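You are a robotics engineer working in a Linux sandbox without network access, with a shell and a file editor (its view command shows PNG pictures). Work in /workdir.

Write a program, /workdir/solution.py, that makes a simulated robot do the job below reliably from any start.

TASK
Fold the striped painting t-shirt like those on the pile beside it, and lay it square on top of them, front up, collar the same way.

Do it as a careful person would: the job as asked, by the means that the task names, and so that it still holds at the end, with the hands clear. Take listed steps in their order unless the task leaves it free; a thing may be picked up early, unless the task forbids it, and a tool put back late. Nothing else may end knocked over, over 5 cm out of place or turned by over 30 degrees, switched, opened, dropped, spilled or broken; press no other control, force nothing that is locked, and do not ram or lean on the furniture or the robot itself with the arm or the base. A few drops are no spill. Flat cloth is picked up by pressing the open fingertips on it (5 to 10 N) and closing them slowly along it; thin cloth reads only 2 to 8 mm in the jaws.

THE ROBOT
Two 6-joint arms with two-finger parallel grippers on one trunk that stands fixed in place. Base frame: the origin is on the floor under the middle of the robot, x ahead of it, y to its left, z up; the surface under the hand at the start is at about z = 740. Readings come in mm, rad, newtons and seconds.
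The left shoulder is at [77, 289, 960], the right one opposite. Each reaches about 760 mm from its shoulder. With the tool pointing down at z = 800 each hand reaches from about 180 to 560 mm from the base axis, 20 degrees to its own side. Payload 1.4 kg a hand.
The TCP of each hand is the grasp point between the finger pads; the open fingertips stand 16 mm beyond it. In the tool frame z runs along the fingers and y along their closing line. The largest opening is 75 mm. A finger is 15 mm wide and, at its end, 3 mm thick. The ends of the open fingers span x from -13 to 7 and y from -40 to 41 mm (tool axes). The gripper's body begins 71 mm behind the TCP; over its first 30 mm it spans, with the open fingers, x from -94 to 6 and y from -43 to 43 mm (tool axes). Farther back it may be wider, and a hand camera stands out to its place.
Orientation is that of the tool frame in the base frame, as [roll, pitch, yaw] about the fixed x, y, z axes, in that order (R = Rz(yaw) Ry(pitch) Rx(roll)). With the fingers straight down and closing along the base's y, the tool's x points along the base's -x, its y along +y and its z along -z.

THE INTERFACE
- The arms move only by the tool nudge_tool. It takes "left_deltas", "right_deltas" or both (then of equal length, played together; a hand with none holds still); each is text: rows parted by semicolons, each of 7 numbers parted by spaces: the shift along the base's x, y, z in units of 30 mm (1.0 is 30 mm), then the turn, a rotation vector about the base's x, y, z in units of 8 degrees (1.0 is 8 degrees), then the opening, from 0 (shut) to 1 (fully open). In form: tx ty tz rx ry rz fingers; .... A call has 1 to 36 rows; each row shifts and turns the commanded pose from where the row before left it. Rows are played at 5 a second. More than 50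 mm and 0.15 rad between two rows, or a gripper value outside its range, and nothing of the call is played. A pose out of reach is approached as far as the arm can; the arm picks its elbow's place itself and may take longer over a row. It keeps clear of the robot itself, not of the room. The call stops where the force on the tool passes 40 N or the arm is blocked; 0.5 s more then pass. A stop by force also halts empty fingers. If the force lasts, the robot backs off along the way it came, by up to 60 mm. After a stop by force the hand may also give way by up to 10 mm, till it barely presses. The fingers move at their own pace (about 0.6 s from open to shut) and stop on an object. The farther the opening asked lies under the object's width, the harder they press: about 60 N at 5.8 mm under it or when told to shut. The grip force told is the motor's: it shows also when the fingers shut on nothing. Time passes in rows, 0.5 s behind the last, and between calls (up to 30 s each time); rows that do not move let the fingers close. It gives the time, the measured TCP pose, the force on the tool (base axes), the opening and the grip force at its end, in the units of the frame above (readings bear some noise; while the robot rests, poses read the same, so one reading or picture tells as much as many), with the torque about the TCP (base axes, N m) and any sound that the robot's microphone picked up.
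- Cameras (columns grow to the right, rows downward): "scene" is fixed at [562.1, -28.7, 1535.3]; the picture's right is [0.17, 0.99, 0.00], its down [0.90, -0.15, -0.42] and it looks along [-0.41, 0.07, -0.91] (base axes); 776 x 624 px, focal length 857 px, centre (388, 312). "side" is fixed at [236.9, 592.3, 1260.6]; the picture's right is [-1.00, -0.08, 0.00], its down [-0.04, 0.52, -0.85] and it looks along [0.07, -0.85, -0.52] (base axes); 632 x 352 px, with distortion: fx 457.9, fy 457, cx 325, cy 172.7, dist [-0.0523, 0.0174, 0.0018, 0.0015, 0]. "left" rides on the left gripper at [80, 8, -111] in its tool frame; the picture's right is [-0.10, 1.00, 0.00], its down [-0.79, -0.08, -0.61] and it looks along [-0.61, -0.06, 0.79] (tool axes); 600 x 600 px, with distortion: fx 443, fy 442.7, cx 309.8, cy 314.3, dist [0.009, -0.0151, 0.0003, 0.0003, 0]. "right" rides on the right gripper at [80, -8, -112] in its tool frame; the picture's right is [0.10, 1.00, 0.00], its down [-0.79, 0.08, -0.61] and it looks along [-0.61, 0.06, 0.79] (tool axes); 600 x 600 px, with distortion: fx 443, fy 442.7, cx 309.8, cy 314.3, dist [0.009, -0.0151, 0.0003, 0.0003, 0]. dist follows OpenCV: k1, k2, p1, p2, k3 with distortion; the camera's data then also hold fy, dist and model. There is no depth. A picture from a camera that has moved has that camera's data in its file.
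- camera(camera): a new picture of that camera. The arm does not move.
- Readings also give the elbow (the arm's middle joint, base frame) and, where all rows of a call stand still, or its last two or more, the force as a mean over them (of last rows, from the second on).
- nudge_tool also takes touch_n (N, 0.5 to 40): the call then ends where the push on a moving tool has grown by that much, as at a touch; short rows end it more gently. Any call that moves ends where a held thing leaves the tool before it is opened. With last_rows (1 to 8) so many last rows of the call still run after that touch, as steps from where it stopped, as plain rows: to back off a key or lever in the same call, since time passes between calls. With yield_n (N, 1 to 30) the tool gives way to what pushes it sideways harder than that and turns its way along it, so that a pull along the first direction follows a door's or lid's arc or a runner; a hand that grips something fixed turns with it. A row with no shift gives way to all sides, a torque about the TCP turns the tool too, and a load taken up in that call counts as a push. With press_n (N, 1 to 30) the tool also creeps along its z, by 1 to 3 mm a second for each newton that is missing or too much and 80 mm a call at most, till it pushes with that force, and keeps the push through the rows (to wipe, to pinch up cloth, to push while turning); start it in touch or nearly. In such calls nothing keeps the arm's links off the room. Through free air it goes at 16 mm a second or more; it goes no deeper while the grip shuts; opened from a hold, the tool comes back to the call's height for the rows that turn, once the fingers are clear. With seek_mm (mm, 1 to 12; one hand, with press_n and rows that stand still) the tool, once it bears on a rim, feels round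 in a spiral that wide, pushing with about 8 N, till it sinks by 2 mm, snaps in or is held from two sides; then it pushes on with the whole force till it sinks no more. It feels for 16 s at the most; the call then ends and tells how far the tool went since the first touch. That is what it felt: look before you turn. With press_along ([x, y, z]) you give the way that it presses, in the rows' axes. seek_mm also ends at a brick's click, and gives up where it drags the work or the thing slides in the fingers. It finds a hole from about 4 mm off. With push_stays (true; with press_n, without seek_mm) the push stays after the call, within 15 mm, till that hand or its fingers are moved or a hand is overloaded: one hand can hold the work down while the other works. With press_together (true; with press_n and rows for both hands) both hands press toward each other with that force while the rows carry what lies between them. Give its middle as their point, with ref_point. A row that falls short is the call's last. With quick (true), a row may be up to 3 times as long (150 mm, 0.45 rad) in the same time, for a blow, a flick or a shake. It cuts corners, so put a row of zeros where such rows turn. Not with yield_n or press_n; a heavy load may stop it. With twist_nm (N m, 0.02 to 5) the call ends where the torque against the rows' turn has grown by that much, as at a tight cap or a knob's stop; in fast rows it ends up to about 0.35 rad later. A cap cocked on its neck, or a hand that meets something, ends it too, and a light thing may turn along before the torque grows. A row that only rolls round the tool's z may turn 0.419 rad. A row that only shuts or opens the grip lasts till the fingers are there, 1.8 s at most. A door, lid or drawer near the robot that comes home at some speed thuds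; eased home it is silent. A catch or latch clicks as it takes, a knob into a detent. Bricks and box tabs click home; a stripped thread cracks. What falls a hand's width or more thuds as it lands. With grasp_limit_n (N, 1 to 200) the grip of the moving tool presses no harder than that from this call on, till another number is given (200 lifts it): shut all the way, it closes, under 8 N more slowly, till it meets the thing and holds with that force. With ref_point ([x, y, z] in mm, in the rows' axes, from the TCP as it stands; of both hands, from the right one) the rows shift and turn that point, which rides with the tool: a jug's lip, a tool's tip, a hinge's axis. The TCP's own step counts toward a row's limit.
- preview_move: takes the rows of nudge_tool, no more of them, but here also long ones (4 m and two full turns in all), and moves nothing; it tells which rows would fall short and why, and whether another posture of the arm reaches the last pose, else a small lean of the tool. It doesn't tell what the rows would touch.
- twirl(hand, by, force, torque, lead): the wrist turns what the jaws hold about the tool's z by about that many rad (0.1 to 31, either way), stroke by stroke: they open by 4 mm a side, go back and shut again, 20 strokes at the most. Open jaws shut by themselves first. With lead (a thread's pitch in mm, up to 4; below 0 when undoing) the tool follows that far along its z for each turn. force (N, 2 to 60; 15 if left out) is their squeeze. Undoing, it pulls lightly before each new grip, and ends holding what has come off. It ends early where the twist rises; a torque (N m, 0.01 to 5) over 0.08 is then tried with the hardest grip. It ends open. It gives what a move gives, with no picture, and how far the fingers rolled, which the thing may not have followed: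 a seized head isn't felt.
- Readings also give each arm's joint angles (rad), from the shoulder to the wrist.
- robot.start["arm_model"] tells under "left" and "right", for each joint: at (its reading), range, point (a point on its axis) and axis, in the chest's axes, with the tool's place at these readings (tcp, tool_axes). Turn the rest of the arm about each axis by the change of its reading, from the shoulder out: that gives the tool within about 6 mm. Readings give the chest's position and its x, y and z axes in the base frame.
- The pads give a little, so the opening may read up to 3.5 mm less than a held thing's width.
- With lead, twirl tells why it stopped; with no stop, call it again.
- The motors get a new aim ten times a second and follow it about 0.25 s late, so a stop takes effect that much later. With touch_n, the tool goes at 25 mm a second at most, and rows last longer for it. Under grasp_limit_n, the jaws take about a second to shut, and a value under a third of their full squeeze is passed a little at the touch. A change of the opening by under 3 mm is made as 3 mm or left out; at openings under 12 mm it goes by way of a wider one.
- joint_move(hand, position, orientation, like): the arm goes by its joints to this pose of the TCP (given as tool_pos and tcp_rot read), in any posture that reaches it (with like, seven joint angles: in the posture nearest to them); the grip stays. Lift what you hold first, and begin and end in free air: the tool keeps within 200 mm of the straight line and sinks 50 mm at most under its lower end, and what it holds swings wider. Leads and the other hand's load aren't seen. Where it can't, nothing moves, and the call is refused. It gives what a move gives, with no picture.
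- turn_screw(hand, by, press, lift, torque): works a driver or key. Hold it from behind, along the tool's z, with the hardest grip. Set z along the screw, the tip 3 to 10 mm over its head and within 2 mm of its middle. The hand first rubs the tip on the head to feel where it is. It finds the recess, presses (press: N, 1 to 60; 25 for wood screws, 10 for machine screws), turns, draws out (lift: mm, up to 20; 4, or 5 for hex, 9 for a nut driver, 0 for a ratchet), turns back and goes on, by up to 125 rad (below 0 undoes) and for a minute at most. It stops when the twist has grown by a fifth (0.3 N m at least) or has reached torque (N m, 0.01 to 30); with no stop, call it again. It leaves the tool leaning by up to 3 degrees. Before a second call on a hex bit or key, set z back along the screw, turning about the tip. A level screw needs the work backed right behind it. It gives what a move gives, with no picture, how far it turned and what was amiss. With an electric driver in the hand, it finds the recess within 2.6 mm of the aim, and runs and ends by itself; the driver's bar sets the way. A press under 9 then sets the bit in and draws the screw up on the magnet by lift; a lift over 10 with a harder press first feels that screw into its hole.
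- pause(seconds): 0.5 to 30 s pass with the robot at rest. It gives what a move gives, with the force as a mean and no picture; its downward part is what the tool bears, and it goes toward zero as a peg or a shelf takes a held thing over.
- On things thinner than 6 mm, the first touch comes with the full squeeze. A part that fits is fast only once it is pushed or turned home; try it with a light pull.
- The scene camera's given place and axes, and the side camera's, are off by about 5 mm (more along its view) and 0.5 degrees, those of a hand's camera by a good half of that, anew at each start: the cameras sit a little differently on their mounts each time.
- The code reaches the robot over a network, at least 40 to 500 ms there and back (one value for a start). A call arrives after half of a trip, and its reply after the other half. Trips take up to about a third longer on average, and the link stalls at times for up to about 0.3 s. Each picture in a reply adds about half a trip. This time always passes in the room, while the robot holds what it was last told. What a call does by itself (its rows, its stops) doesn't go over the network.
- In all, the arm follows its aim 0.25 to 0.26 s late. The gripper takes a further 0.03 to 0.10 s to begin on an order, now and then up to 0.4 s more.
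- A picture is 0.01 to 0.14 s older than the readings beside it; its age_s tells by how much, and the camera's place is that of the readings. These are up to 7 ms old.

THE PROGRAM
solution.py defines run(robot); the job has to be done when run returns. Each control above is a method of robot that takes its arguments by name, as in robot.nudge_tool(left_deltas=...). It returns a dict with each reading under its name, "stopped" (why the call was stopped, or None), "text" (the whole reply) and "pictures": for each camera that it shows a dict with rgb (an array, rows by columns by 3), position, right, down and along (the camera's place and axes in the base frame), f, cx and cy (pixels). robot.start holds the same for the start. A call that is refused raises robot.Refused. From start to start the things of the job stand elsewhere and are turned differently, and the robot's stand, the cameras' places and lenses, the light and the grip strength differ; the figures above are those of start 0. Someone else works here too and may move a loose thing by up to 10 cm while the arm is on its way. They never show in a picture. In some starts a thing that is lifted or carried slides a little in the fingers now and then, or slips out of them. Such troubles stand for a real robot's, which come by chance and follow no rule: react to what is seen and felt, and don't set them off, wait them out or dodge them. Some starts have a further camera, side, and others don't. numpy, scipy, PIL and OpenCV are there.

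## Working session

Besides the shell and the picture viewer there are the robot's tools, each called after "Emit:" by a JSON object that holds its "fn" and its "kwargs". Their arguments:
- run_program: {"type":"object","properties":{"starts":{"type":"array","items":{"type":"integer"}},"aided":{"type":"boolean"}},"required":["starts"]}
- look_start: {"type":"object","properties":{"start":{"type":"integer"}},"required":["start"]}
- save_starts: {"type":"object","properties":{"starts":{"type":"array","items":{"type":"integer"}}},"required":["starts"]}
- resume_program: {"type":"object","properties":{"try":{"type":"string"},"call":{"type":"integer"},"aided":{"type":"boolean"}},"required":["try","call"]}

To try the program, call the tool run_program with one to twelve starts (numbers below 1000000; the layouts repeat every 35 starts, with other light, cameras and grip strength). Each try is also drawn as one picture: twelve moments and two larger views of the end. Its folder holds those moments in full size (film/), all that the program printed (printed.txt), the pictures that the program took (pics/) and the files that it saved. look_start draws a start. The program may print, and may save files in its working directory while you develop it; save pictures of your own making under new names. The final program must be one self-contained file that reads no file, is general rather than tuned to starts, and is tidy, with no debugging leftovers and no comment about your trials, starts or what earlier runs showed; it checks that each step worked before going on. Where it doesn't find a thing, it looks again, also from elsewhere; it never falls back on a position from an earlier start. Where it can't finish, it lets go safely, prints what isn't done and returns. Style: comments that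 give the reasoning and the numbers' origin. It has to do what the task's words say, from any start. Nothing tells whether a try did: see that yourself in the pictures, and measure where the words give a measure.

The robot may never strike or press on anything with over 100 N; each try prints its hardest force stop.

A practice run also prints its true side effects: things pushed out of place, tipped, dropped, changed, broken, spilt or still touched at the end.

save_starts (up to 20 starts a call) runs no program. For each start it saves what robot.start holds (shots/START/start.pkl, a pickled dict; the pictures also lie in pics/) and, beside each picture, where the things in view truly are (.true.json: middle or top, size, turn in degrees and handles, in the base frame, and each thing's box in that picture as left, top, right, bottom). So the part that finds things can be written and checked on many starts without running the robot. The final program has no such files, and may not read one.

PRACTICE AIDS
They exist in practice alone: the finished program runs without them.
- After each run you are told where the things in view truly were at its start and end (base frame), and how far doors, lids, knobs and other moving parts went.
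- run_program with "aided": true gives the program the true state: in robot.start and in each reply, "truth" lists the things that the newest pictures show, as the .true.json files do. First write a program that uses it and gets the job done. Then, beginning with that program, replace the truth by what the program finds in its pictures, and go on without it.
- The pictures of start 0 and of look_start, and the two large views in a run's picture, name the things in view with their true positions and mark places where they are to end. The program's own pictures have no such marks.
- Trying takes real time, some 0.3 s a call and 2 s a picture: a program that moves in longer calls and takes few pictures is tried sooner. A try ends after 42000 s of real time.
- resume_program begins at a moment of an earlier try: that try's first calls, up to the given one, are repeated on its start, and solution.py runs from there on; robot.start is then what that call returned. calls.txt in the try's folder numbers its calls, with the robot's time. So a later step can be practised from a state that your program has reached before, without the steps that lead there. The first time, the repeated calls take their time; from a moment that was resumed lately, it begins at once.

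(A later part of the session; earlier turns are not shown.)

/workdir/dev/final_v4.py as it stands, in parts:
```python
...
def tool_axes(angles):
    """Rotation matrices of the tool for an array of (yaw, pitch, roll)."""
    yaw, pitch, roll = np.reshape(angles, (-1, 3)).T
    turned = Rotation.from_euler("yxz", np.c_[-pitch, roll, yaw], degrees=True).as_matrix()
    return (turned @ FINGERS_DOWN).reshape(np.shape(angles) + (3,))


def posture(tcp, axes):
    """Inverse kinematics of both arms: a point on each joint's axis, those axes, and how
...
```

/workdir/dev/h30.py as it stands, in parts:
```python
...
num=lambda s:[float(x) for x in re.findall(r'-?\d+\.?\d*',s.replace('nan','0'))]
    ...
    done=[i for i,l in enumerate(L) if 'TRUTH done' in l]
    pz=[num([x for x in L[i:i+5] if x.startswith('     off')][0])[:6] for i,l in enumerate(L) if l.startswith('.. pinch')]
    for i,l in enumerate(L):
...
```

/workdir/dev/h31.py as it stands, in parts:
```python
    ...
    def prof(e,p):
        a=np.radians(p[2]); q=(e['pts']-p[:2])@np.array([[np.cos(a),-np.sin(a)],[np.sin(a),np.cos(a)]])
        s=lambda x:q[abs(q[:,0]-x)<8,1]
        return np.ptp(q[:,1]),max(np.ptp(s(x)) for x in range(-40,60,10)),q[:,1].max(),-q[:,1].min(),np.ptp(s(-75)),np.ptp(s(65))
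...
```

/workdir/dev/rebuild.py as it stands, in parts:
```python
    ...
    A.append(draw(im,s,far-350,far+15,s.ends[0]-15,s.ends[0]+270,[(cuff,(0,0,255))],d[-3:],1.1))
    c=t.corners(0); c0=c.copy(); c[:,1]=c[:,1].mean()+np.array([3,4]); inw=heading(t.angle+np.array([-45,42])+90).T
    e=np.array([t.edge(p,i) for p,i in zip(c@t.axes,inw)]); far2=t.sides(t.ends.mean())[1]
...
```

```bash
cd /workdir && python3 - <<'E'
t=open('dev/h30.py').read()
t=t.replace("    pz=[num([x for x in L[i:i+5] if x.startswith('     off')][0])[:6] for i,l in enumerate(L) if l.startswith('.. pinch')]",
"    pz=[num([x for x in L[i-4:i] if x.startswith('     off')][-1])[:6] for i,l in enumerate(L) if l.startswith('    GRIP')]")
open('dev/h30.py','w').write(t)
t=open('dev/h31.py').read()
t=t.replace("s=lambda x:q[abs(q[:,0]-x)<8,1]","s=lambda x:np.r_[0,q[abs(q[:,0]-x)<8,1]]")
open('dev/h31.py','w').write(t)
E
python3 dev/h30.py 'runs/030_*' 'runs/031_*' 'runs/035_*'; python3 dev/h31.py
```

```text
            dy  dxLow   dxUp     a0     a1   aUp1 lowOff   offx handdx   zmin   zmax     Fy     Fz    pz1    pz2    pz3
030 184   -138     -2      0      6     -3     -3     11     -1     13    750    751      4     -0   -1.8    5.9   -0.3
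030 209   -175      5      8      4     -1     -3     15     -0      4    750    752      5     -2   -3.1    1.3   -2.0
030 229   -278     -1     -1      4      0     -1     14      0      6    749    753      4      0   -2.5    3.9   -0.3
030 233   -229     17     19      6      0      0     15     -1     12    750    751      6      0   -2.7    3.7   -1.5
030 237   -227     14     18      4     -1     -3     15      1      8    751    751      5     -1   -2.5    5.2   -0.4
030 238   -261     40     38      6      5      2     13     20     32    750    756      6      9   -3.2    2.3   -1.5
030 241   -177     15     17      7      0     -1     16     -2     12    748    754      4      0   -2.4    3.3   -1.3
030 287   -179      4      5      6      0      0     14     -1     10    750    752      5      2   -5.8   -0.2   -4.2
030 302   -233     21     21     12      0      0     10      1     18    750    751      6      2   -5.6    0.1   -5.0
030 316   -226     10     11      5      0     -2     16     -0      6    749    752      5      0   -1.9    4.2   -0.6
030 320   -203     34     35      5      7      1     15     22     29    750    756      7     10   -2.8    1.5   -1.7
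030 323   -226     16     17      5     -1     -1     13      1      7    750    752      4      1   -2.3    5.5   -0.5
031 184   -132      7      9      8      0     -1     12     -1     13    750    753      7      1   -1.6    5.3    0.3
031 229   -277     10     11      3      0     -1     14      0      7    749    752      4      1   -2.5    4.2    0.2
031 237   -228     12     14      4     -1     -3     17      0      5    749    752      4      0   -2.7    5.0   -1.0
031 287   -179      3      4      7      0      1     13      1     10    750    752      6     -2   -5.7    0.4   -4.4
031 316   -227     17     19      5      0     -2     14     -0     11    750    752      5     -1   -1.9    3.3   -1.0
031 323   -231     28     29     10      0     -1     13     -0     18    750    751      6      1   -2.4    5.2   -0.5
031 501   -168     20     20      5      2     -2     15      8     17    750    755      5     -0   -2.0    3.7   -0.8
031 502   -184     14     17      5     -1     -1     14      1     12    750    753      4     -0   -3.0    2.6   -1.5
031 503   -229     22     25      5      0     -2     12     -1     13    749    752      5     -0   -1.4    4.5    0.1
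031 504   -177     10     12      5     -1     -1     15      0      9    750    752      4      0   -2.0    4.3   -0.2
031 505   -280     17     18      6     -1     -1     14     -0      8    749    752      5      1   -3.3    3.1   -2.2
031 506   -276     14     15      4      0     -2     14     -2      8    750    752      5     -1   -1.1    7.0    0.3
035 184   -120      7      9      5      1     -3     12      2     10    749    755      5      1   -1.6    5.2    0.2
035 229   -272     18     21      3      0     -2     13      2     13    750    752      5     -0   -2.5    4.8   -0.1
035 237   -224     14     17      4     -1     -3     16     -2      9    750    752      4     -1   -3.0    5.3   -1.2
035 239   -240     11     12      7      0     -1     15      4     14    750    751      4     -0    0.7    5.2    2.1
035 284   -178     11     12      7      0     -1     15      1     12    749    752      4      0   -3.0    3.7   -1.6
035 287   -175      2      4      5      0      0     14      5      8    751    753      5      0   -5.6    0.2   -4.0
035 316   -224     10     11      4      0     -2     15      2      3    750    752      4     -0   -1.8    4.0   -0.7
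035 319   -179     10     12      5      0     -1     14     -0     12    751    753      7     -1   -2.8    5.4   -1.3
035 331   -270     12     10      5      3      1     14     12     16    750    754      6      6   -0.4    7.5    1.1
035 333   -322     21     22      5      0     -1     13      3     11    750    753      4      3   -3.1    4.3   -0.2
035 334   -272     21     24      4      0     -2     15     -0     10    749    752      4      0   -2.2    4.1   -0.0
035 506   -277      9     10      4      0     -2     17     -2      7    750    752      4      0   -1.1    6.8    1.4
mean    -219.2   13.7   15.1    5.4    0.2   -1.2   14.1    2.0   11.5  749.8  752.5    5.0    0.8   -2.6    3.9   -1.0
sd        47.4    8.7    8.5    1.8    1.7    1.2    1.5    5.4    5.8    0.6    1.2    0.9    2.5    1.4    1.9    1.5
{'dy': np.float64(-0.37), 'dxLow': np.float64(1.0), 'dxUp': np.float64(0.99), 'a0': np.float64(0.19), 'a1': np.float64(0.62), 'aUp1': np.float64(0.33), 'lowOff': np.float64(-0.05), 'offx': np.float64(0.57), 'handdx': np.float64(0.71), 'zmin': np.float64(-0.09), 'zmax': np.float64(0.36), 'Fy': np.float64(0.34), 'Fz': np.float64(0.59), 'pz1': np.float64(0.06), 'pz2': np.float64(-0.05), 'pz3': np.float64(0.03)}
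          bbox  bulge   left  right  wFold    wSh   endB    sSh sChest   sMid   sHem  cuffX  cuffY   hem1  calls
035 334    192    182     91    100    183    180    180    177    175    175    174   -332    113    248      0
035 184    186    183     99     87    178    182    184    175    171    163    172   -329    130    246      4
037 361    189    183     89    101    179    178    186    170    169    169    166   -328    111    247      5
035 229    193    185     93     99    184    184    186    178    174    173    173   -333    116    250      6
035 316    192    188     93     99    176    185    184    179    170    165    173   -327    129    248      6
034 329    188    185     94     94    182    180    187    178    175    175    175   -329    107    240      4
031 316    185    183     86     98    182    164    190    183    177    158    168   -322    147    233      5
034 337    186    185     96     91    181    155    190    180    175    173    182   -325    120    232      6
037 351    196    193    104     92    178    194    188    173    168    156    168   -325    133    234      6
030 316    191    190     84    107    188    172    194    181    175    174    179   -329    112    244      6
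036 347    196    192    105     91    178    194    192    182    174    158    173   -326    135    253      8
034 338    193    193     88    105    181    163    192    175    173    170    175   -324    111    248      8
035 287    192    192    108     84    184    187    194    179    177    176    181   -330    109    246      4
036 340    194    190    100     94    180    192    196    174    163    161    170   -329    134    253      6
035 333    205    196    101    103    179    190    191    184    177    163    167   -333    135    254      5
031 184    196    194     99     97    188    192    193    173    174    174    184   -330    110    244      4
037 358    192    192    100     93    181    186    195    171    169    169    181   -332    114    242      8
030 233    192    192     95     98    184    159    196    186    179    172    177   -325    128    240      5
037 359    196    194     93    104    187    183    195    173    173    171    174   -330    107    250      5
037 354    206    195     94    112    193    193    195    183    170    163    171   -324    139    248      5
037 355    203    196     98    105    187    194    194    180    173    165    168   -327    139    249      5
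035 237    199    194    100     99    183    194    198    183    173    160    171   -319    140    252      4
035 331    198    195    104     95    180    180    199    167    164    160    169   -329    129    252     10
031 504    198    198    103     95    188    191    197    174    172    175    174   -327    106    245      4
036 342    198    198    103     95    180    195    197    181    173    161    172   -325    134    243      5
030 323    228    201    128    101      0    204    194    177    175    173    182   -332    118    245      5
031 237    222    199    131     91      0    206    196    176    177    171    176   -331    127    255      5
031 505    200    198    100    101    191    195    198    180    180    181    183   -328    112    235      4
030 209    202    198     99    102    190    194    199    178    177    179    185   -325    109    252      5
031 229    195    194     97     98    181    161    204    179    176    167    172   -325    144    254      5
036 345    199    199     95    104    187    160    199    180    176    170    178   -327    120    240      4
030 320    198    198     93    105    192    166    201    182    182    180    174   -326    107    246      5
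030 238    203    200     96    106    184    200    199    184    180    177    181   -324    117    238      4
037 353    202    202    100    102    185    194    198    179    168    163    174   -323    134    251      4
031 323    237    206    145     93      0    215    194    183    182    175    184   -329    118    239      5
037 352    205    203    104    101    181    193    198    180    177    170    175   -331    115    244      8
030 241    228    213    142     87      0    213    189    176    174    172    172   -328    106    249      5
031 503    205    201    101    104    191    196    201    186    179    173    172   -322    131    249      4
030 237    211    200    104    106    188    204    202    179    175    166    177   -326    127    252      4
036 339    205    202    100    105    187    195    200    174    176    176    183   -331    111    245      5
034 333    203    202    105     98    178    202    200    189    181    177    171   -333    137    241      6
034 327    202    202    104     98    188    184    201    174    175    175    175   -330    106    243      4
036 341    201    201    107     94    184    196    202    174    164    163    172   -326    134    249      5
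036 350    229    204    123    106      0    211    199    175    175    174    177   -328    112    247      5
034 335    201    200    103     98    190    193    204    184    183    181    182   -331    113    248      5
035 239    206    202    105    101    195    149    203    176    169    165    178   -319    136    250      8
031 506    204    202    104    100    188    190    202    175    173    169    176   -330    115    240      8
031 501    235    219    130    105      0    215    187    176    175    172    173   -328    113    245      5
034 332    204    202     99    105    189    195    204    178    175    173    173   -329    106    238      4
030 302    205    204    103    103    181    201    202    181    177    163    169   -325    131    232      4
036 348    212    205    110    102    183    199    202    183    178    175    173   -332    119    244      4
035 506    207    204    107    100    189    197    204    172    168    166    173   -333    132    249      5
034 336    203    203    104     99    190    165    205    179    173    169    175   -324    126    249      5
031 502    231    214    125    105      0    219    194    175    174    174    174   -328    104    243      5
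036 346    204    204    102    101    186    201    204    179    172    166    171   -332    127    248      5
036 349    226    209    119    107      0    216    199    178    177    176    182   -327    111    247      5
034 334    218    211    115    103    202    199    200    183    179    175    172   -326    128    248      5
036 343    206    206    103    103    183    201    206    185    182    176    183   -323    117    237      0
030 229    214    208    119     94    187    208    204    186    177    165    171   -327    143    251      5
031 287    209    208    113     96    192    202    207    188    182    177    177   -329    124    248      5
034 328    211    208    108    104    193    201    208    188    182    177    183   -327    129    239      4
030 287    210    209    111     99    189    203    209    186    179    169    175   -328    137    252      5
035 284    235    215    141     93      0    215    204    184    178    172    180   -325    125    246      5
030 184    220    218    122     98    201    203    202    182    176    172    172   -330    114    248      5
037 357    209    208    108    100    203    161    212    178    181    183    186   -335    107    252      4
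036 344    212    211    113     99    194    202    210    175    168    166    174   -331    129    252      7
035 319    213    212    113    101    189    201    210    165    163    159    154   -320    133    247      7
037 362    239    215    140     99      0    215    211    182    179    179    177   -327    107    249      5
034 331    223    220    116    107    196    195    206    176    172    164    173   -328    137    250      6
037 360    217    216    110    107    201    204    214    190    186    178    187   -332    119    250      3
037 356    239    219    146     93      0    223    212    183    178    174    177   -330    119    233      9
034 330    234    419    419   -185      0    408    209    181    180    179    184   -328    108    249      5
mean     206.6  203.6  111.1   95.5  155.4  195.0  198.7  179.1  175.0  170.6  175.3 -327.7  122.0  245.9    5.1
sd        13.9   27.2   39.1   33.7   69.7   30.1    7.4    5.0    4.8    6.4    5.6    3.4   11.6    5.7    1.6
bbox {'bbox': 1.0, 'bulge': 0.51, 'left': 0.54, 'right': -0.21, 'wFold': -0.78, 'wSh': 0.59, 'endB': 0.44, 'sSh': 0.16, 'sChest': 0.28, 'sMid': 0.28, 'sHem': 0.18, 'cuffX': -0.1, 'cuffY': -0.17, 'hem1': 0.09, 'calls': 0.04}
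bulge {'bbox': 0.51, 'bulge': 1.0, 'left': 0.97, 'right': -0.91, 'wFold': -0.38, 'wSh': 0.91, 'endB': 0.39, 'sSh': 0.12, 'sChest': 0.2, 'sMid': 0.22, 'sHem': 0.2, 'cuffX': -0.04, 'cuffY': -0.16, 'hem1': 0.08, 'calls': 0.01}
endB {'bbox': 0.44, 'bulge': 0.39, 'left': 0.26, 'right': -0.12, 'wFold': 0.03, 'wSh': 0.26, 'endB': 1.0, 'sSh': 0.28, 'sChest': 0.28, 'sMid': 0.22, 'sHem': 0.2, 'cuffX': 0.0, 'cuffY': 0.08, 'hem1': 0.11, 'calls': 0.06}
```

```bash
cd /workdir && for r in 030_start238 030_start320 030_start229 035_start333; do echo == $r; awk '/TRUTH done/{f=1} f&&/to push/{g=1} g{print} g&&/pushed/{exit}' runs/$r/log.txt | grep -v SKIM | sed 's/slack.stand.table.gap//; s/end \[ *360. *240. *1000. *-45. *[-0-9.]* *[-0-9.]*/end [/' | paste - - | cut -c1-215; done; python3 - <<'E'
import pickle,numpy as np
s=pickle.load(open('/workdir/shots/0/start.pkl','rb'))
for j in s['arm_model']['right'] if isinstance(s['arm_model']['right'],list) else s['arm_model']['right'].get('joints',[]): print(j)
ns={}; exec(open('/workdir/dev/final_v4.py').read(),ns); globals().update(ns)
np.set_printoptions(suppress=True,precision=2,linewidth=200)
for y in (-100,-200,-290,-340,-390,-440):
    ax=tool_axes(np.array([[-45,0,0],[92,-15,0.]])); tcp=np.array([[360,240,1000],[333,y,751.]])-16*ax[...,2]
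    p,ja,sl=posture(tcp,ax); print(y,sl[1],'elbow',p[1,2],'fore',p[1,3],'wrist',p[1,4])
E
```

```text
== 030_start238
.. to push  [  8. 129.  70.  91.] spare 0 of 12 end [ 360.  240. 1000.  -46.    3.    3.  351.  -69.  756.   98.  -15.    0.]	[to push] rows 12 t=252.6 real 6  
     off [ 1.6 -0.1 -0.9  2.2  0.1  4.6] F [0.0, 0.2, 0.9] [0.0, -1.3, 3.1] w [ 0.  74.9]	.. skim  [  8. 131.  70. 136.] spare 0 of 2 end [ 360.  240. 1000.  -46.    3.    3.  353.  -89.  756.   98.  -15.    0.]
[skim] rows 2 t=253.7 real 3  	     off [ 1.6 -0.1 -0.9 -2.2  0.  -0.9] F [-0.6, -0.5, -1.1] [1.8, 2.6, -0.5] w [ 0.  74.9]
.. skim  [  8. 134.  66. 153.] spare 0 of 2 end [ 360.  240. 1000.  -46.    3.    3.  356. -108.  752.   98.  -15.    0.]	[skim] rows 2 t=254.8 real 12  
     off [ 1.6 -0.1 -0.9 -2.3  3.4 -0.5] F [-1.1, 0.3, -0.4] [-1.0, -1.0, 0.6] w [ 0.  74.9]	.. skim  [  8. 137.  65. 176.] spare 0 of 3 end [ 360.  240. 1000.  -46.    3.    3.  358. -153.  752.   97.  -15.    0.]
[skim] rows 3 t=256.3 real 42  	     off [ 1.6 -0.2 -0.9 -2.4  6.2 -0.3] F [-0.9, 0.4, 0.1] [3.9, 4.8, -1.4] w [ 0.  74.9]
.. skim  [  8. 141.  65. 216.] spare 0 of 3 end [ 360.  240. 1000.  -46.    3.    3.  359. -198.  751.   96.  -15.    0.]	[skim] rows 3 t=257.6 real 39  
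     off [ 1.6 -0.1 -0.9  0.4  6.7 -1.7] F [-0.3, 0.4, 0.8] [2.0, 3.3, -0.2] w [ 0.  74.9]	.. skim  [  8. 145.  66. 258.] spare 0 of 3 end [ 360.  240. 1000.  -46.    3.    3.  361. -243.  753.   95.  -15.    0.]
[skim] rows 3 t=258.9 real 32  	     off [ 1.6 -0.2 -0.9  0.2  6.9 -1.5] F [-0.5, 0.2, -0.6] [4.7, 4.1, -2.7] w [ 0.  74.9]
.. skim  [  8. 150.  66. 302.] spare 0 of 3 end [ 360.  240. 1000.  -46.    3.    3.  363. -288.  753.   93.  -15.    0.]	[skim] rows 3 t=260.5 real 34  
     off [ 1.6 -0.2 -0.8  2.9  7.4  2.8] F [-0.6, 0.8, -0.8] [5.3, 3.0, -2.5] w [ 0.  74.9]	.. skim  [  8. 154.  62. 347.] spare 0 of 3 end [ 360.  240. 1000.  -46.    3.    3.  364. -333.  748.   92.  -15.    0.]
[skim] rows 3 t=261.8 real 34  	     off [ 1.7 -0.1 -0.8 11.2 11.   7.5] F [-0.3, 0.1, -0.3] [2.7, 3.6, 3.1] w [ 0.  74.9]
.. skim  [  8. 158.  57. 392.] spare 0 of 3 end [ 360.  240. 1000.  -46.    3.    3.  366. -378.  744.   91.  -15.    0.]	[skim] rows 3 t=263.1 real 45  
     off [ 1.7 -0.2 -0.8 19.7 12.1 11.4] F [-0.6, 0.6, -0.6] [1.6, 6.5, 9.0] w [ 0.  74.9]	.. pushed  [  8. 158.  63. 362.] spare 0 of 5 end [ 360.  240. 1000.  -46.    3.    3.  365. -333.  880.   91.  -15.    0.]
== 030_start320
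.. to push  [12. 82. 70. 98.] spare 0 of 12 end [  300.  -74.  756.   96.  -15.    0.]	[to push] rows 12 t=251.3 real 8  
     off [ 0.2 -0.1 -3.2 -0.6  2.2  0.4] F [-3.0, 0.8, -0.3] [0.4, 1.1, 0.4] w [ 0.  74.9]	.. skim  [ 15.  84.  70. 147.] spare 0 of 2 end [  303.  -94.  756.   96.  -15.    0.]
[skim] rows 2 t=252.6 real 3  	     off [ 0.2 -0.1 -3.2 -0.3  0.4 -2.1] F [-2.3, -0.1, -1.9] [1.8, 4.3, -2.0] w [ 0.  74.9]
.. skim  [ 15.  86.  67. 162.] spare 0 of 2 end [  305. -114.  753.   96.  -15.    0.]	[skim] rows 2 t=253.8 real 10  
     off [ 0.2 -0.1 -3.1  0.4  5.2 -2.1] F [-1.3, 0.6, -1.5] [0.6, 3.8, 0.3] w [ 0.  74.9]	.. skim  [ 15.  88.  67. 182.] spare 0 of 3 end [  306. -157.  753.   95.  -15.    0.]
[skim] rows 3 t=255.2 real 21  	     off [ 0.3 -0.1 -3.1 -0.   7.1 -2.9] F [-2.2, 0.8, -0.4] [1.9, 3.8, -2.1] w [ 0.  74.9]
.. skim  [ 15.  92.  67. 219.] spare 0 of 3 end [  307. -200.  754.   94.  -15.    0.]	[skim] rows 3 t=256.7 real 20  
     off [ 0.3  0.  -3.1  1.3  8.1 -2.2] F [-2.3, -0.2, -0.4] [1.9, 3.1, -1.5] w [ 0.  74.9]	.. skim  [ 15.  96.  67. 258.] spare 0 of 3 end [  309. -244.  753.   94.  -15.    0.]
[skim] rows 3 t=258.1 real 22  	     off [ 0.3 -0.1 -3.1  4.4 10.9  1.9] F [-1.9, 0.0, -2.0] [2.7, 5.6, -2.0] w [ 0.  74.9]
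.. skim  [ 15.  99.  63. 300.] spare 0 of 3 end [  310. -287.  749.   93.  -15.    0.]	[skim] rows 3 t=259.5 real 23  
     off [ 0.3 -0.1 -3.1 14.2 14.   6.5] F [-1.4, -0.3, -1.9] [0.8, 5.2, 3.2] w [ 0.  74.9]	.. skim  [ 15. 103.  58. 344.] spare 0 of 3 end [  312. -331.  745.   92.  -15.    0.]
[skim] rows 3 t=260.9 real 23  	     off [ 0.3  0.  -3.1 22.5 16.6 10.2] F [-1.2, 0.2, -0.8] [-1.1, 6.8, 9.7] w [ 0.  74.9]
.. pushed  [ 15. 104.  64. 293.] spare 0 of 5 end [  310. -286.  880.   92.  -15.    0.]	
== 030_start229
.. to push  [ 10. 164.  70.  73.] spare 0 of 12 end [  373.  -58.  756.   93.  -15.    0.]	[to push] rows 12 t=259.1 real 8  
     off [-1.4  0.  -0.8  0.3  0.8  1.3] F [-2.1, 0.0, -1.1] [-0.7, -2.0, 0.4] w [ 0.  75.1]	.. skim  [ 10. 165.  70. 107.] spare 0 of 3 end [  374.  -78.  756.   93.  -15.    0.]
[skim] rows 3 t=260.3 real 9  	     off [-1.4  0.  -0.7 -2.6  0.7 -2.9] F [-1.8, -0.7, -1.6] [6.4, 7.1, -3.2] w [ 0.  75.1]
.. skim  [ 10. 166.  68. 127.] spare 0 of 2 end [  375.  -98.  754.   93.  -15.    0.]	[skim] rows 2 t=261.4 real 23  
     off [-1.4  0.  -0.7 -2.4  0.6 -3.4] F [-1.3, 0.7, -2.1] [3.0, 3.7, -1.7] w [ 0.  75.1]	.. skim  [ 10. 167.  68. 150.] spare 0 of 3 end [  375. -146.  754.   93.  -15.    0.]
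[skim] rows 3 t=262.7 real 39  	     off [-1.4  0.  -0.7 -0.2  6.6 -3.4] F [-1.7, -0.8, -2.0] [2.8, 4.0, -1.7] w [ 0.  75.1]
.. skim  [ 10. 168.  68. 193.] spare 0 of 3 end [  376. -194.  754.   92.  -15.    0.]	[skim] rows 3 t=263.9 real 42  
     off [-1.3  0.  -0.7  0.1  4.9 -2.7] F [-0.8, 0.3, -1.2] [2.5, 3.2, -1.9] w [ 0.  75.1]	.. skim  [ 10. 169.  68. 239.] spare 0 of 3 end [  377. -241.  754.   92.  -15.    0.]
[skim] rows 3 t=265.2 real 43  	     off [-1.3  0.  -0.7 -0.1  5.  -1.8] F [-1.1, 0.5, -1.5] [2.3, 2.2, -1.6] w [ 0.  75.1]
.. skim  [ 10. 171.  67. 286.] spare 0 of 3 end [  377. -289.  753.   92.  -15.    0.]	[skim] rows 3 t=266.5 real 38  
     off [-1.3  0.  -0.7  0.   5.7 -3.6] F [-1.4, 0.5, -0.9] [2.2, 2.4, -1.5] w [ 0.  75.1]	.. skim  [ 10. 172.  67. 334.] spare 0 of 3 end [  378. -337.  755.   91.  -15.    0.]
[skim] rows 3 t=267.8 real 33  	     off [-1.3  0.  -0.7  0.1  4.6 -4.2] F [-1.3, 0.7, -0.7] [2.9, 2.6, -2.3] w [ 0.  75.1]
.. skim  [ 10. 173.  69. 381.] spare 0 of 3 end [  378. -385.  755.   91.  -15.    0.]	[skim] rows 3 t=269.0 real 33  
     off [-1.3  0.  -0.6  0.3  4.3 -2.3] F [-2.0, 0.9, -1.4] [0.6, 1.9, 0.3] w [ 0.  75.1]	.. pushed  [ 10. 173.  74. 354.] spare 0 of 5 end [  378. -340.  880.   91.  -15.    0.]
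== 035_start333
.. to push  [ 11. 162.  70.  72.] spare 0 of 12 end [  375.  -62.  756.   97.  -15.    0.]	[to push] rows 12 t=246.8 real 9  
     off [-0.6  1.  -3.4  1.7  0.1  5.3] F [-1.4, 0.9, -1.2] [1.2, 0.0, 2.5] w [ 0. 75.]	.. skim  [ 15. 163.  70. 106.] spare 0 of 3 end [  378.  -82.  756.   97.  -15.    0.]
[skim] rows 3 t=248.2 real 3  	     off [-0.6  1.  -3.4  0.7 -0.4  0.6] F [-1.9, -0.5, -0.9] [2.4, 3.4, -1.8] w [ 0. 75.]
.. skim  [ 15. 165.  64. 126.] spare 0 of 2 end [  380. -102.  750.   97.  -15.    0.]	[skim] rows 2 t=249.3 real 11  
     off [-0.5  1.  -3.4 -0.2  0.5  0.5] F [-2.7, 0.6, -1.8] [2.6, 3.9, -0.9] w [ 0. 75.]	.. skim  [ 15. 167.  64. 150.] spare 0 of 3 end [  381. -149.  750.   96.  -15.    0.]
[skim] rows 3 t=250.6 real 38  	     off [-0.5  1.  -3.4  2.5  6.4  0.8] F [-2.9, 1.0, -1.4] [3.2, 3.6, -1.2] w [ 0. 75.]
.. skim  [ 15. 169.  64. 192.] spare 0 of 3 end [  382. -196.  750.   95.  -15.    0.]	[skim] rows 3 t=252.0 real 32  
     off [-0.5  1.  -3.4  2.   6.2  0.9] F [-1.4, 0.4, -0.4] [3.5, 3.1, -0.9] w [ 0. 75.]	.. skim  [ 15. 172.  64. 236.] spare 0 of 3 end [  384. -243.  750.   95.  -15.    0.]
[skim] rows 3 t=253.3 real 25  	     off [-0.5  1.  -3.4  1.3  5.8  1.7] F [-0.9, 0.1, -1.7] [3.0, 3.1, -2.3] w [ 0. 75.]
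.. skim  [ 15. 174.  63. 282.] spare 0 of 3 end [  385. -290.  749.   94.  -15.    0.]	[skim] rows 3 t=254.6 real 18  
     off [-0.5  1.1 -3.4  1.8  4.4  1.3] F [-1.8, 1.4, -1.4] [3.0, 2.7, -1.9] w [ 0. 75.]	.. skim  [ 15. 176.  63. 328.] spare 0 of 3 end [  386. -337.  750.   93.  -15.    0.]
[skim] rows 3 t=256.0 real 17  	     off [-0.5  1.  -3.4  0.7  4.5  0.2] F [-1.9, -0.1, -0.6] [-3.4, 1.0, 1.1] w [ 0. 75.]
.. skim  [ 15. 178.  64. 373.] spare 0 of 3 end [  387. -384.  751.   92.  -15.    0.]	[skim] rows 3 t=257.4 real 23  
     off [-0.4  1.1 -3.4  0.4  3.2  0.2] F [-1.7, -0.7, -1.6] [-2.5, 0.7, -1.2] w [ 0. 75.]	.. skim  [ 15. 180.  65. 415.] spare 0 of 3 end [  388. -431.  751.   92.  -15.    0.]
[skim] rows 3 t=258.7 real 20  	     off [-0.4  1.  -3.4  2.6  5.5  2.4] F [-1.4, 0.2, -1.7] [-5.1, 1.4, 3.0] w [ 0. 75.]
.. pushed  [ 15. 180.  70. 392.] spare 0 of 5 end [  387. -386.  880.   92.  -15.    0.]	
-100 [1.19 2.31 1.18 0.69 1.32 1.29 1.14] elbow [ 203.48 -146.06 1142.84] fore [339.27  -0.37 988.12] wrist [329.87 -10.45 915.41]
-200 [1.39 2.11 0.81 0.9  1.28 1.08 1.83] elbow [ 200.53 -201.3  1176.04] fore [ 338.64 -104.29  988.63] wrist [ 329.87 -110.45  915.41]
-290 [1.51 1.99 0.59 1.07 1.25 0.82 2.3 ] elbow [ 195.88 -249.88 1192.62] fore [ 335.68 -198.31  989.15] wrist [ 329.87 -200.45  915.41]
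-340 [1.55 1.95 0.52 1.14 1.24 0.64 2.46] elbow [ 192.82 -275.61 1197.62] fore [ 332.72 -249.93  989.35] wrist [ 329.87 -250.45  915.41]
-390 [1.57 1.93 0.48 1.21 1.24 0.45 2.54] elbow [ 190.22 -300.22 1199.89] fore [ 329.15 -300.45  989.41] wrist [ 329.87 -300.45  915.41]
-440 [1.57 1.93 0.48 1.26 1.24 0.26 2.53] elbow [ 188.74 -324.07 1199.55] fore [ 325.63 -349.66  989.28] wrist [ 329.87 -350.45  915.41]
```

```bash
cd /workdir && sed -i 's/np.array(\[3,4\])/np.array([7,4])/' dev/rebuild.py && python3 dev/rebuild.py runs/037_* 2>&1 | tail -13; python3 - <<'E'
import glob
for d in sorted(glob.glob('/workdir/runs/03[67]_*')):
    L=[l.split() for l in open(d+'/calls.txt')]; t=[float(l[1]) for l in L]; s=['%s%.1f'%(l[3][0],b-a) for l,a,b in zip(L,[0]+t,t)]
    k=max(i for i in range(len(s)-1) if s[i][0]=='c' and s[i+1][0]=='c'); e=[i for i in range(k+2,len(s)) if s[i][0]=='c'][0]
    print(d[-3:],' '.join(x for x in s[k+2:e] if x[0]=='n'))
E
```

```text
351 cuff [-325.1  133. ] hemw 234 | cornersY [16.7 15.7] moved [6. 7.] widths [173.3 164.  159.3 162.4 170.2] near [169, 171, 171, 170, 166, 164]
352 cuff [-330.6  114.6] hemw 244 | cornersY [21.9 15.9] moved [6. 6.] widths [180.8 175.7 171.8 176.4 170.4] near [177, 179, 179, 178, 176, 175]
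353 cuff [-322.7  133.5] hemw 251 | cornersY [14.6 18.5] moved [2. 8.] widths [178.8 167.5 166.8 170.5 173.8] near [172, 173, 173, 170, 167, 163]
354 cuff [-324.2  139. ] hemw 248 | cornersY [25.3 18. ] moved [8. 7.] widths [184.  165.9 165.9 170.3 169.7] near [176, 180, 180, 179, 173, 170]
355 cuff [-326.6  139.1] hemw 249 | cornersY [17.9 21.7] moved [5. 8.] widths [181.9 168.2 165.7 168.  166.1] near [178, 180, 181, 181, 177, 174]
356 cuff [-330.2  118.9] hemw 233 | cornersY [20.8 12.7] moved [7. 4.] widths [183.5 175.7 178.4 179.8 173.4] near [176, 179, 179, 178, 177, 177]
357 cuff [-334.8  107.4] hemw 252 | cornersY [24.5 23.4] moved [ 5. 10.] widths [181.1 179.6 185.  186.2 183.8] near [178, 181, 182, 182, 183, 182]
358 cuff [-331.9  114.2] hemw 242 | cornersY [14.9 16.2] moved [3. 7.] widths [171.4 170.1 170.9 178.2 181.3] near [172, 172, 172, 170, 169, 168]
359 cuff [-329.6  107.3] hemw 250 | cornersY [16.3 14.5] moved [ 7. 10.] widths [173.7 173.3 171.5 174.7 173.8] near [170, 173, 173, 172, 172, 172]
360 cuff [-332.4  119.2] hemw 250 | cornersY [24.2 16.9] moved [7. 6.] widths [191.8 182.8 180.1 187.1 184.7] near [186, 188, 189, 189, 186, 184]
361 cuff [-328.1  111.3] hemw 247 | cornersY [13.  18.1] moved [4. 9.] widths [170.3 167.5 172.2 170.1 163.6] near [168, 170, 170, 170, 170, 169]
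362 cuff [-327.   106.7] hemw 249 | cornersY [19.3 15. ] moved [5. 9.] widths [182.1 179.1 180.8 180.2 175.4] near [180, 180, 180, 180, 180, 179]
339 n3.8 n3.3
340 n3.9 n3.3
341 n3.8 n3.2
342 n4.1 n3.5
343 n4.0 n3.5
344 n3.8 n4.8 n3.3
345 n4.3 n3.3
346 n3.9 n3.3
347 n3.8 n4.7 n3.6
348 n3.8 n3.3
349 n3.8 n3.2
350 n4.0 n3.5
351 n3.9 n3.2
352 n3.8 n4.8 n3.5
353 n3.8 n3.2
354 n4.2 n3.8
355 n4.2 n3.5
356 n4.1 n4.7 n4.7 n3.6
357 n4.1 n3.6
358 n3.9 n4.8 n3.6
359 n3.8 n3.2
360 n4.2 n3.5
361 n4.0 n3.2
362 n4.0 n3.4
```

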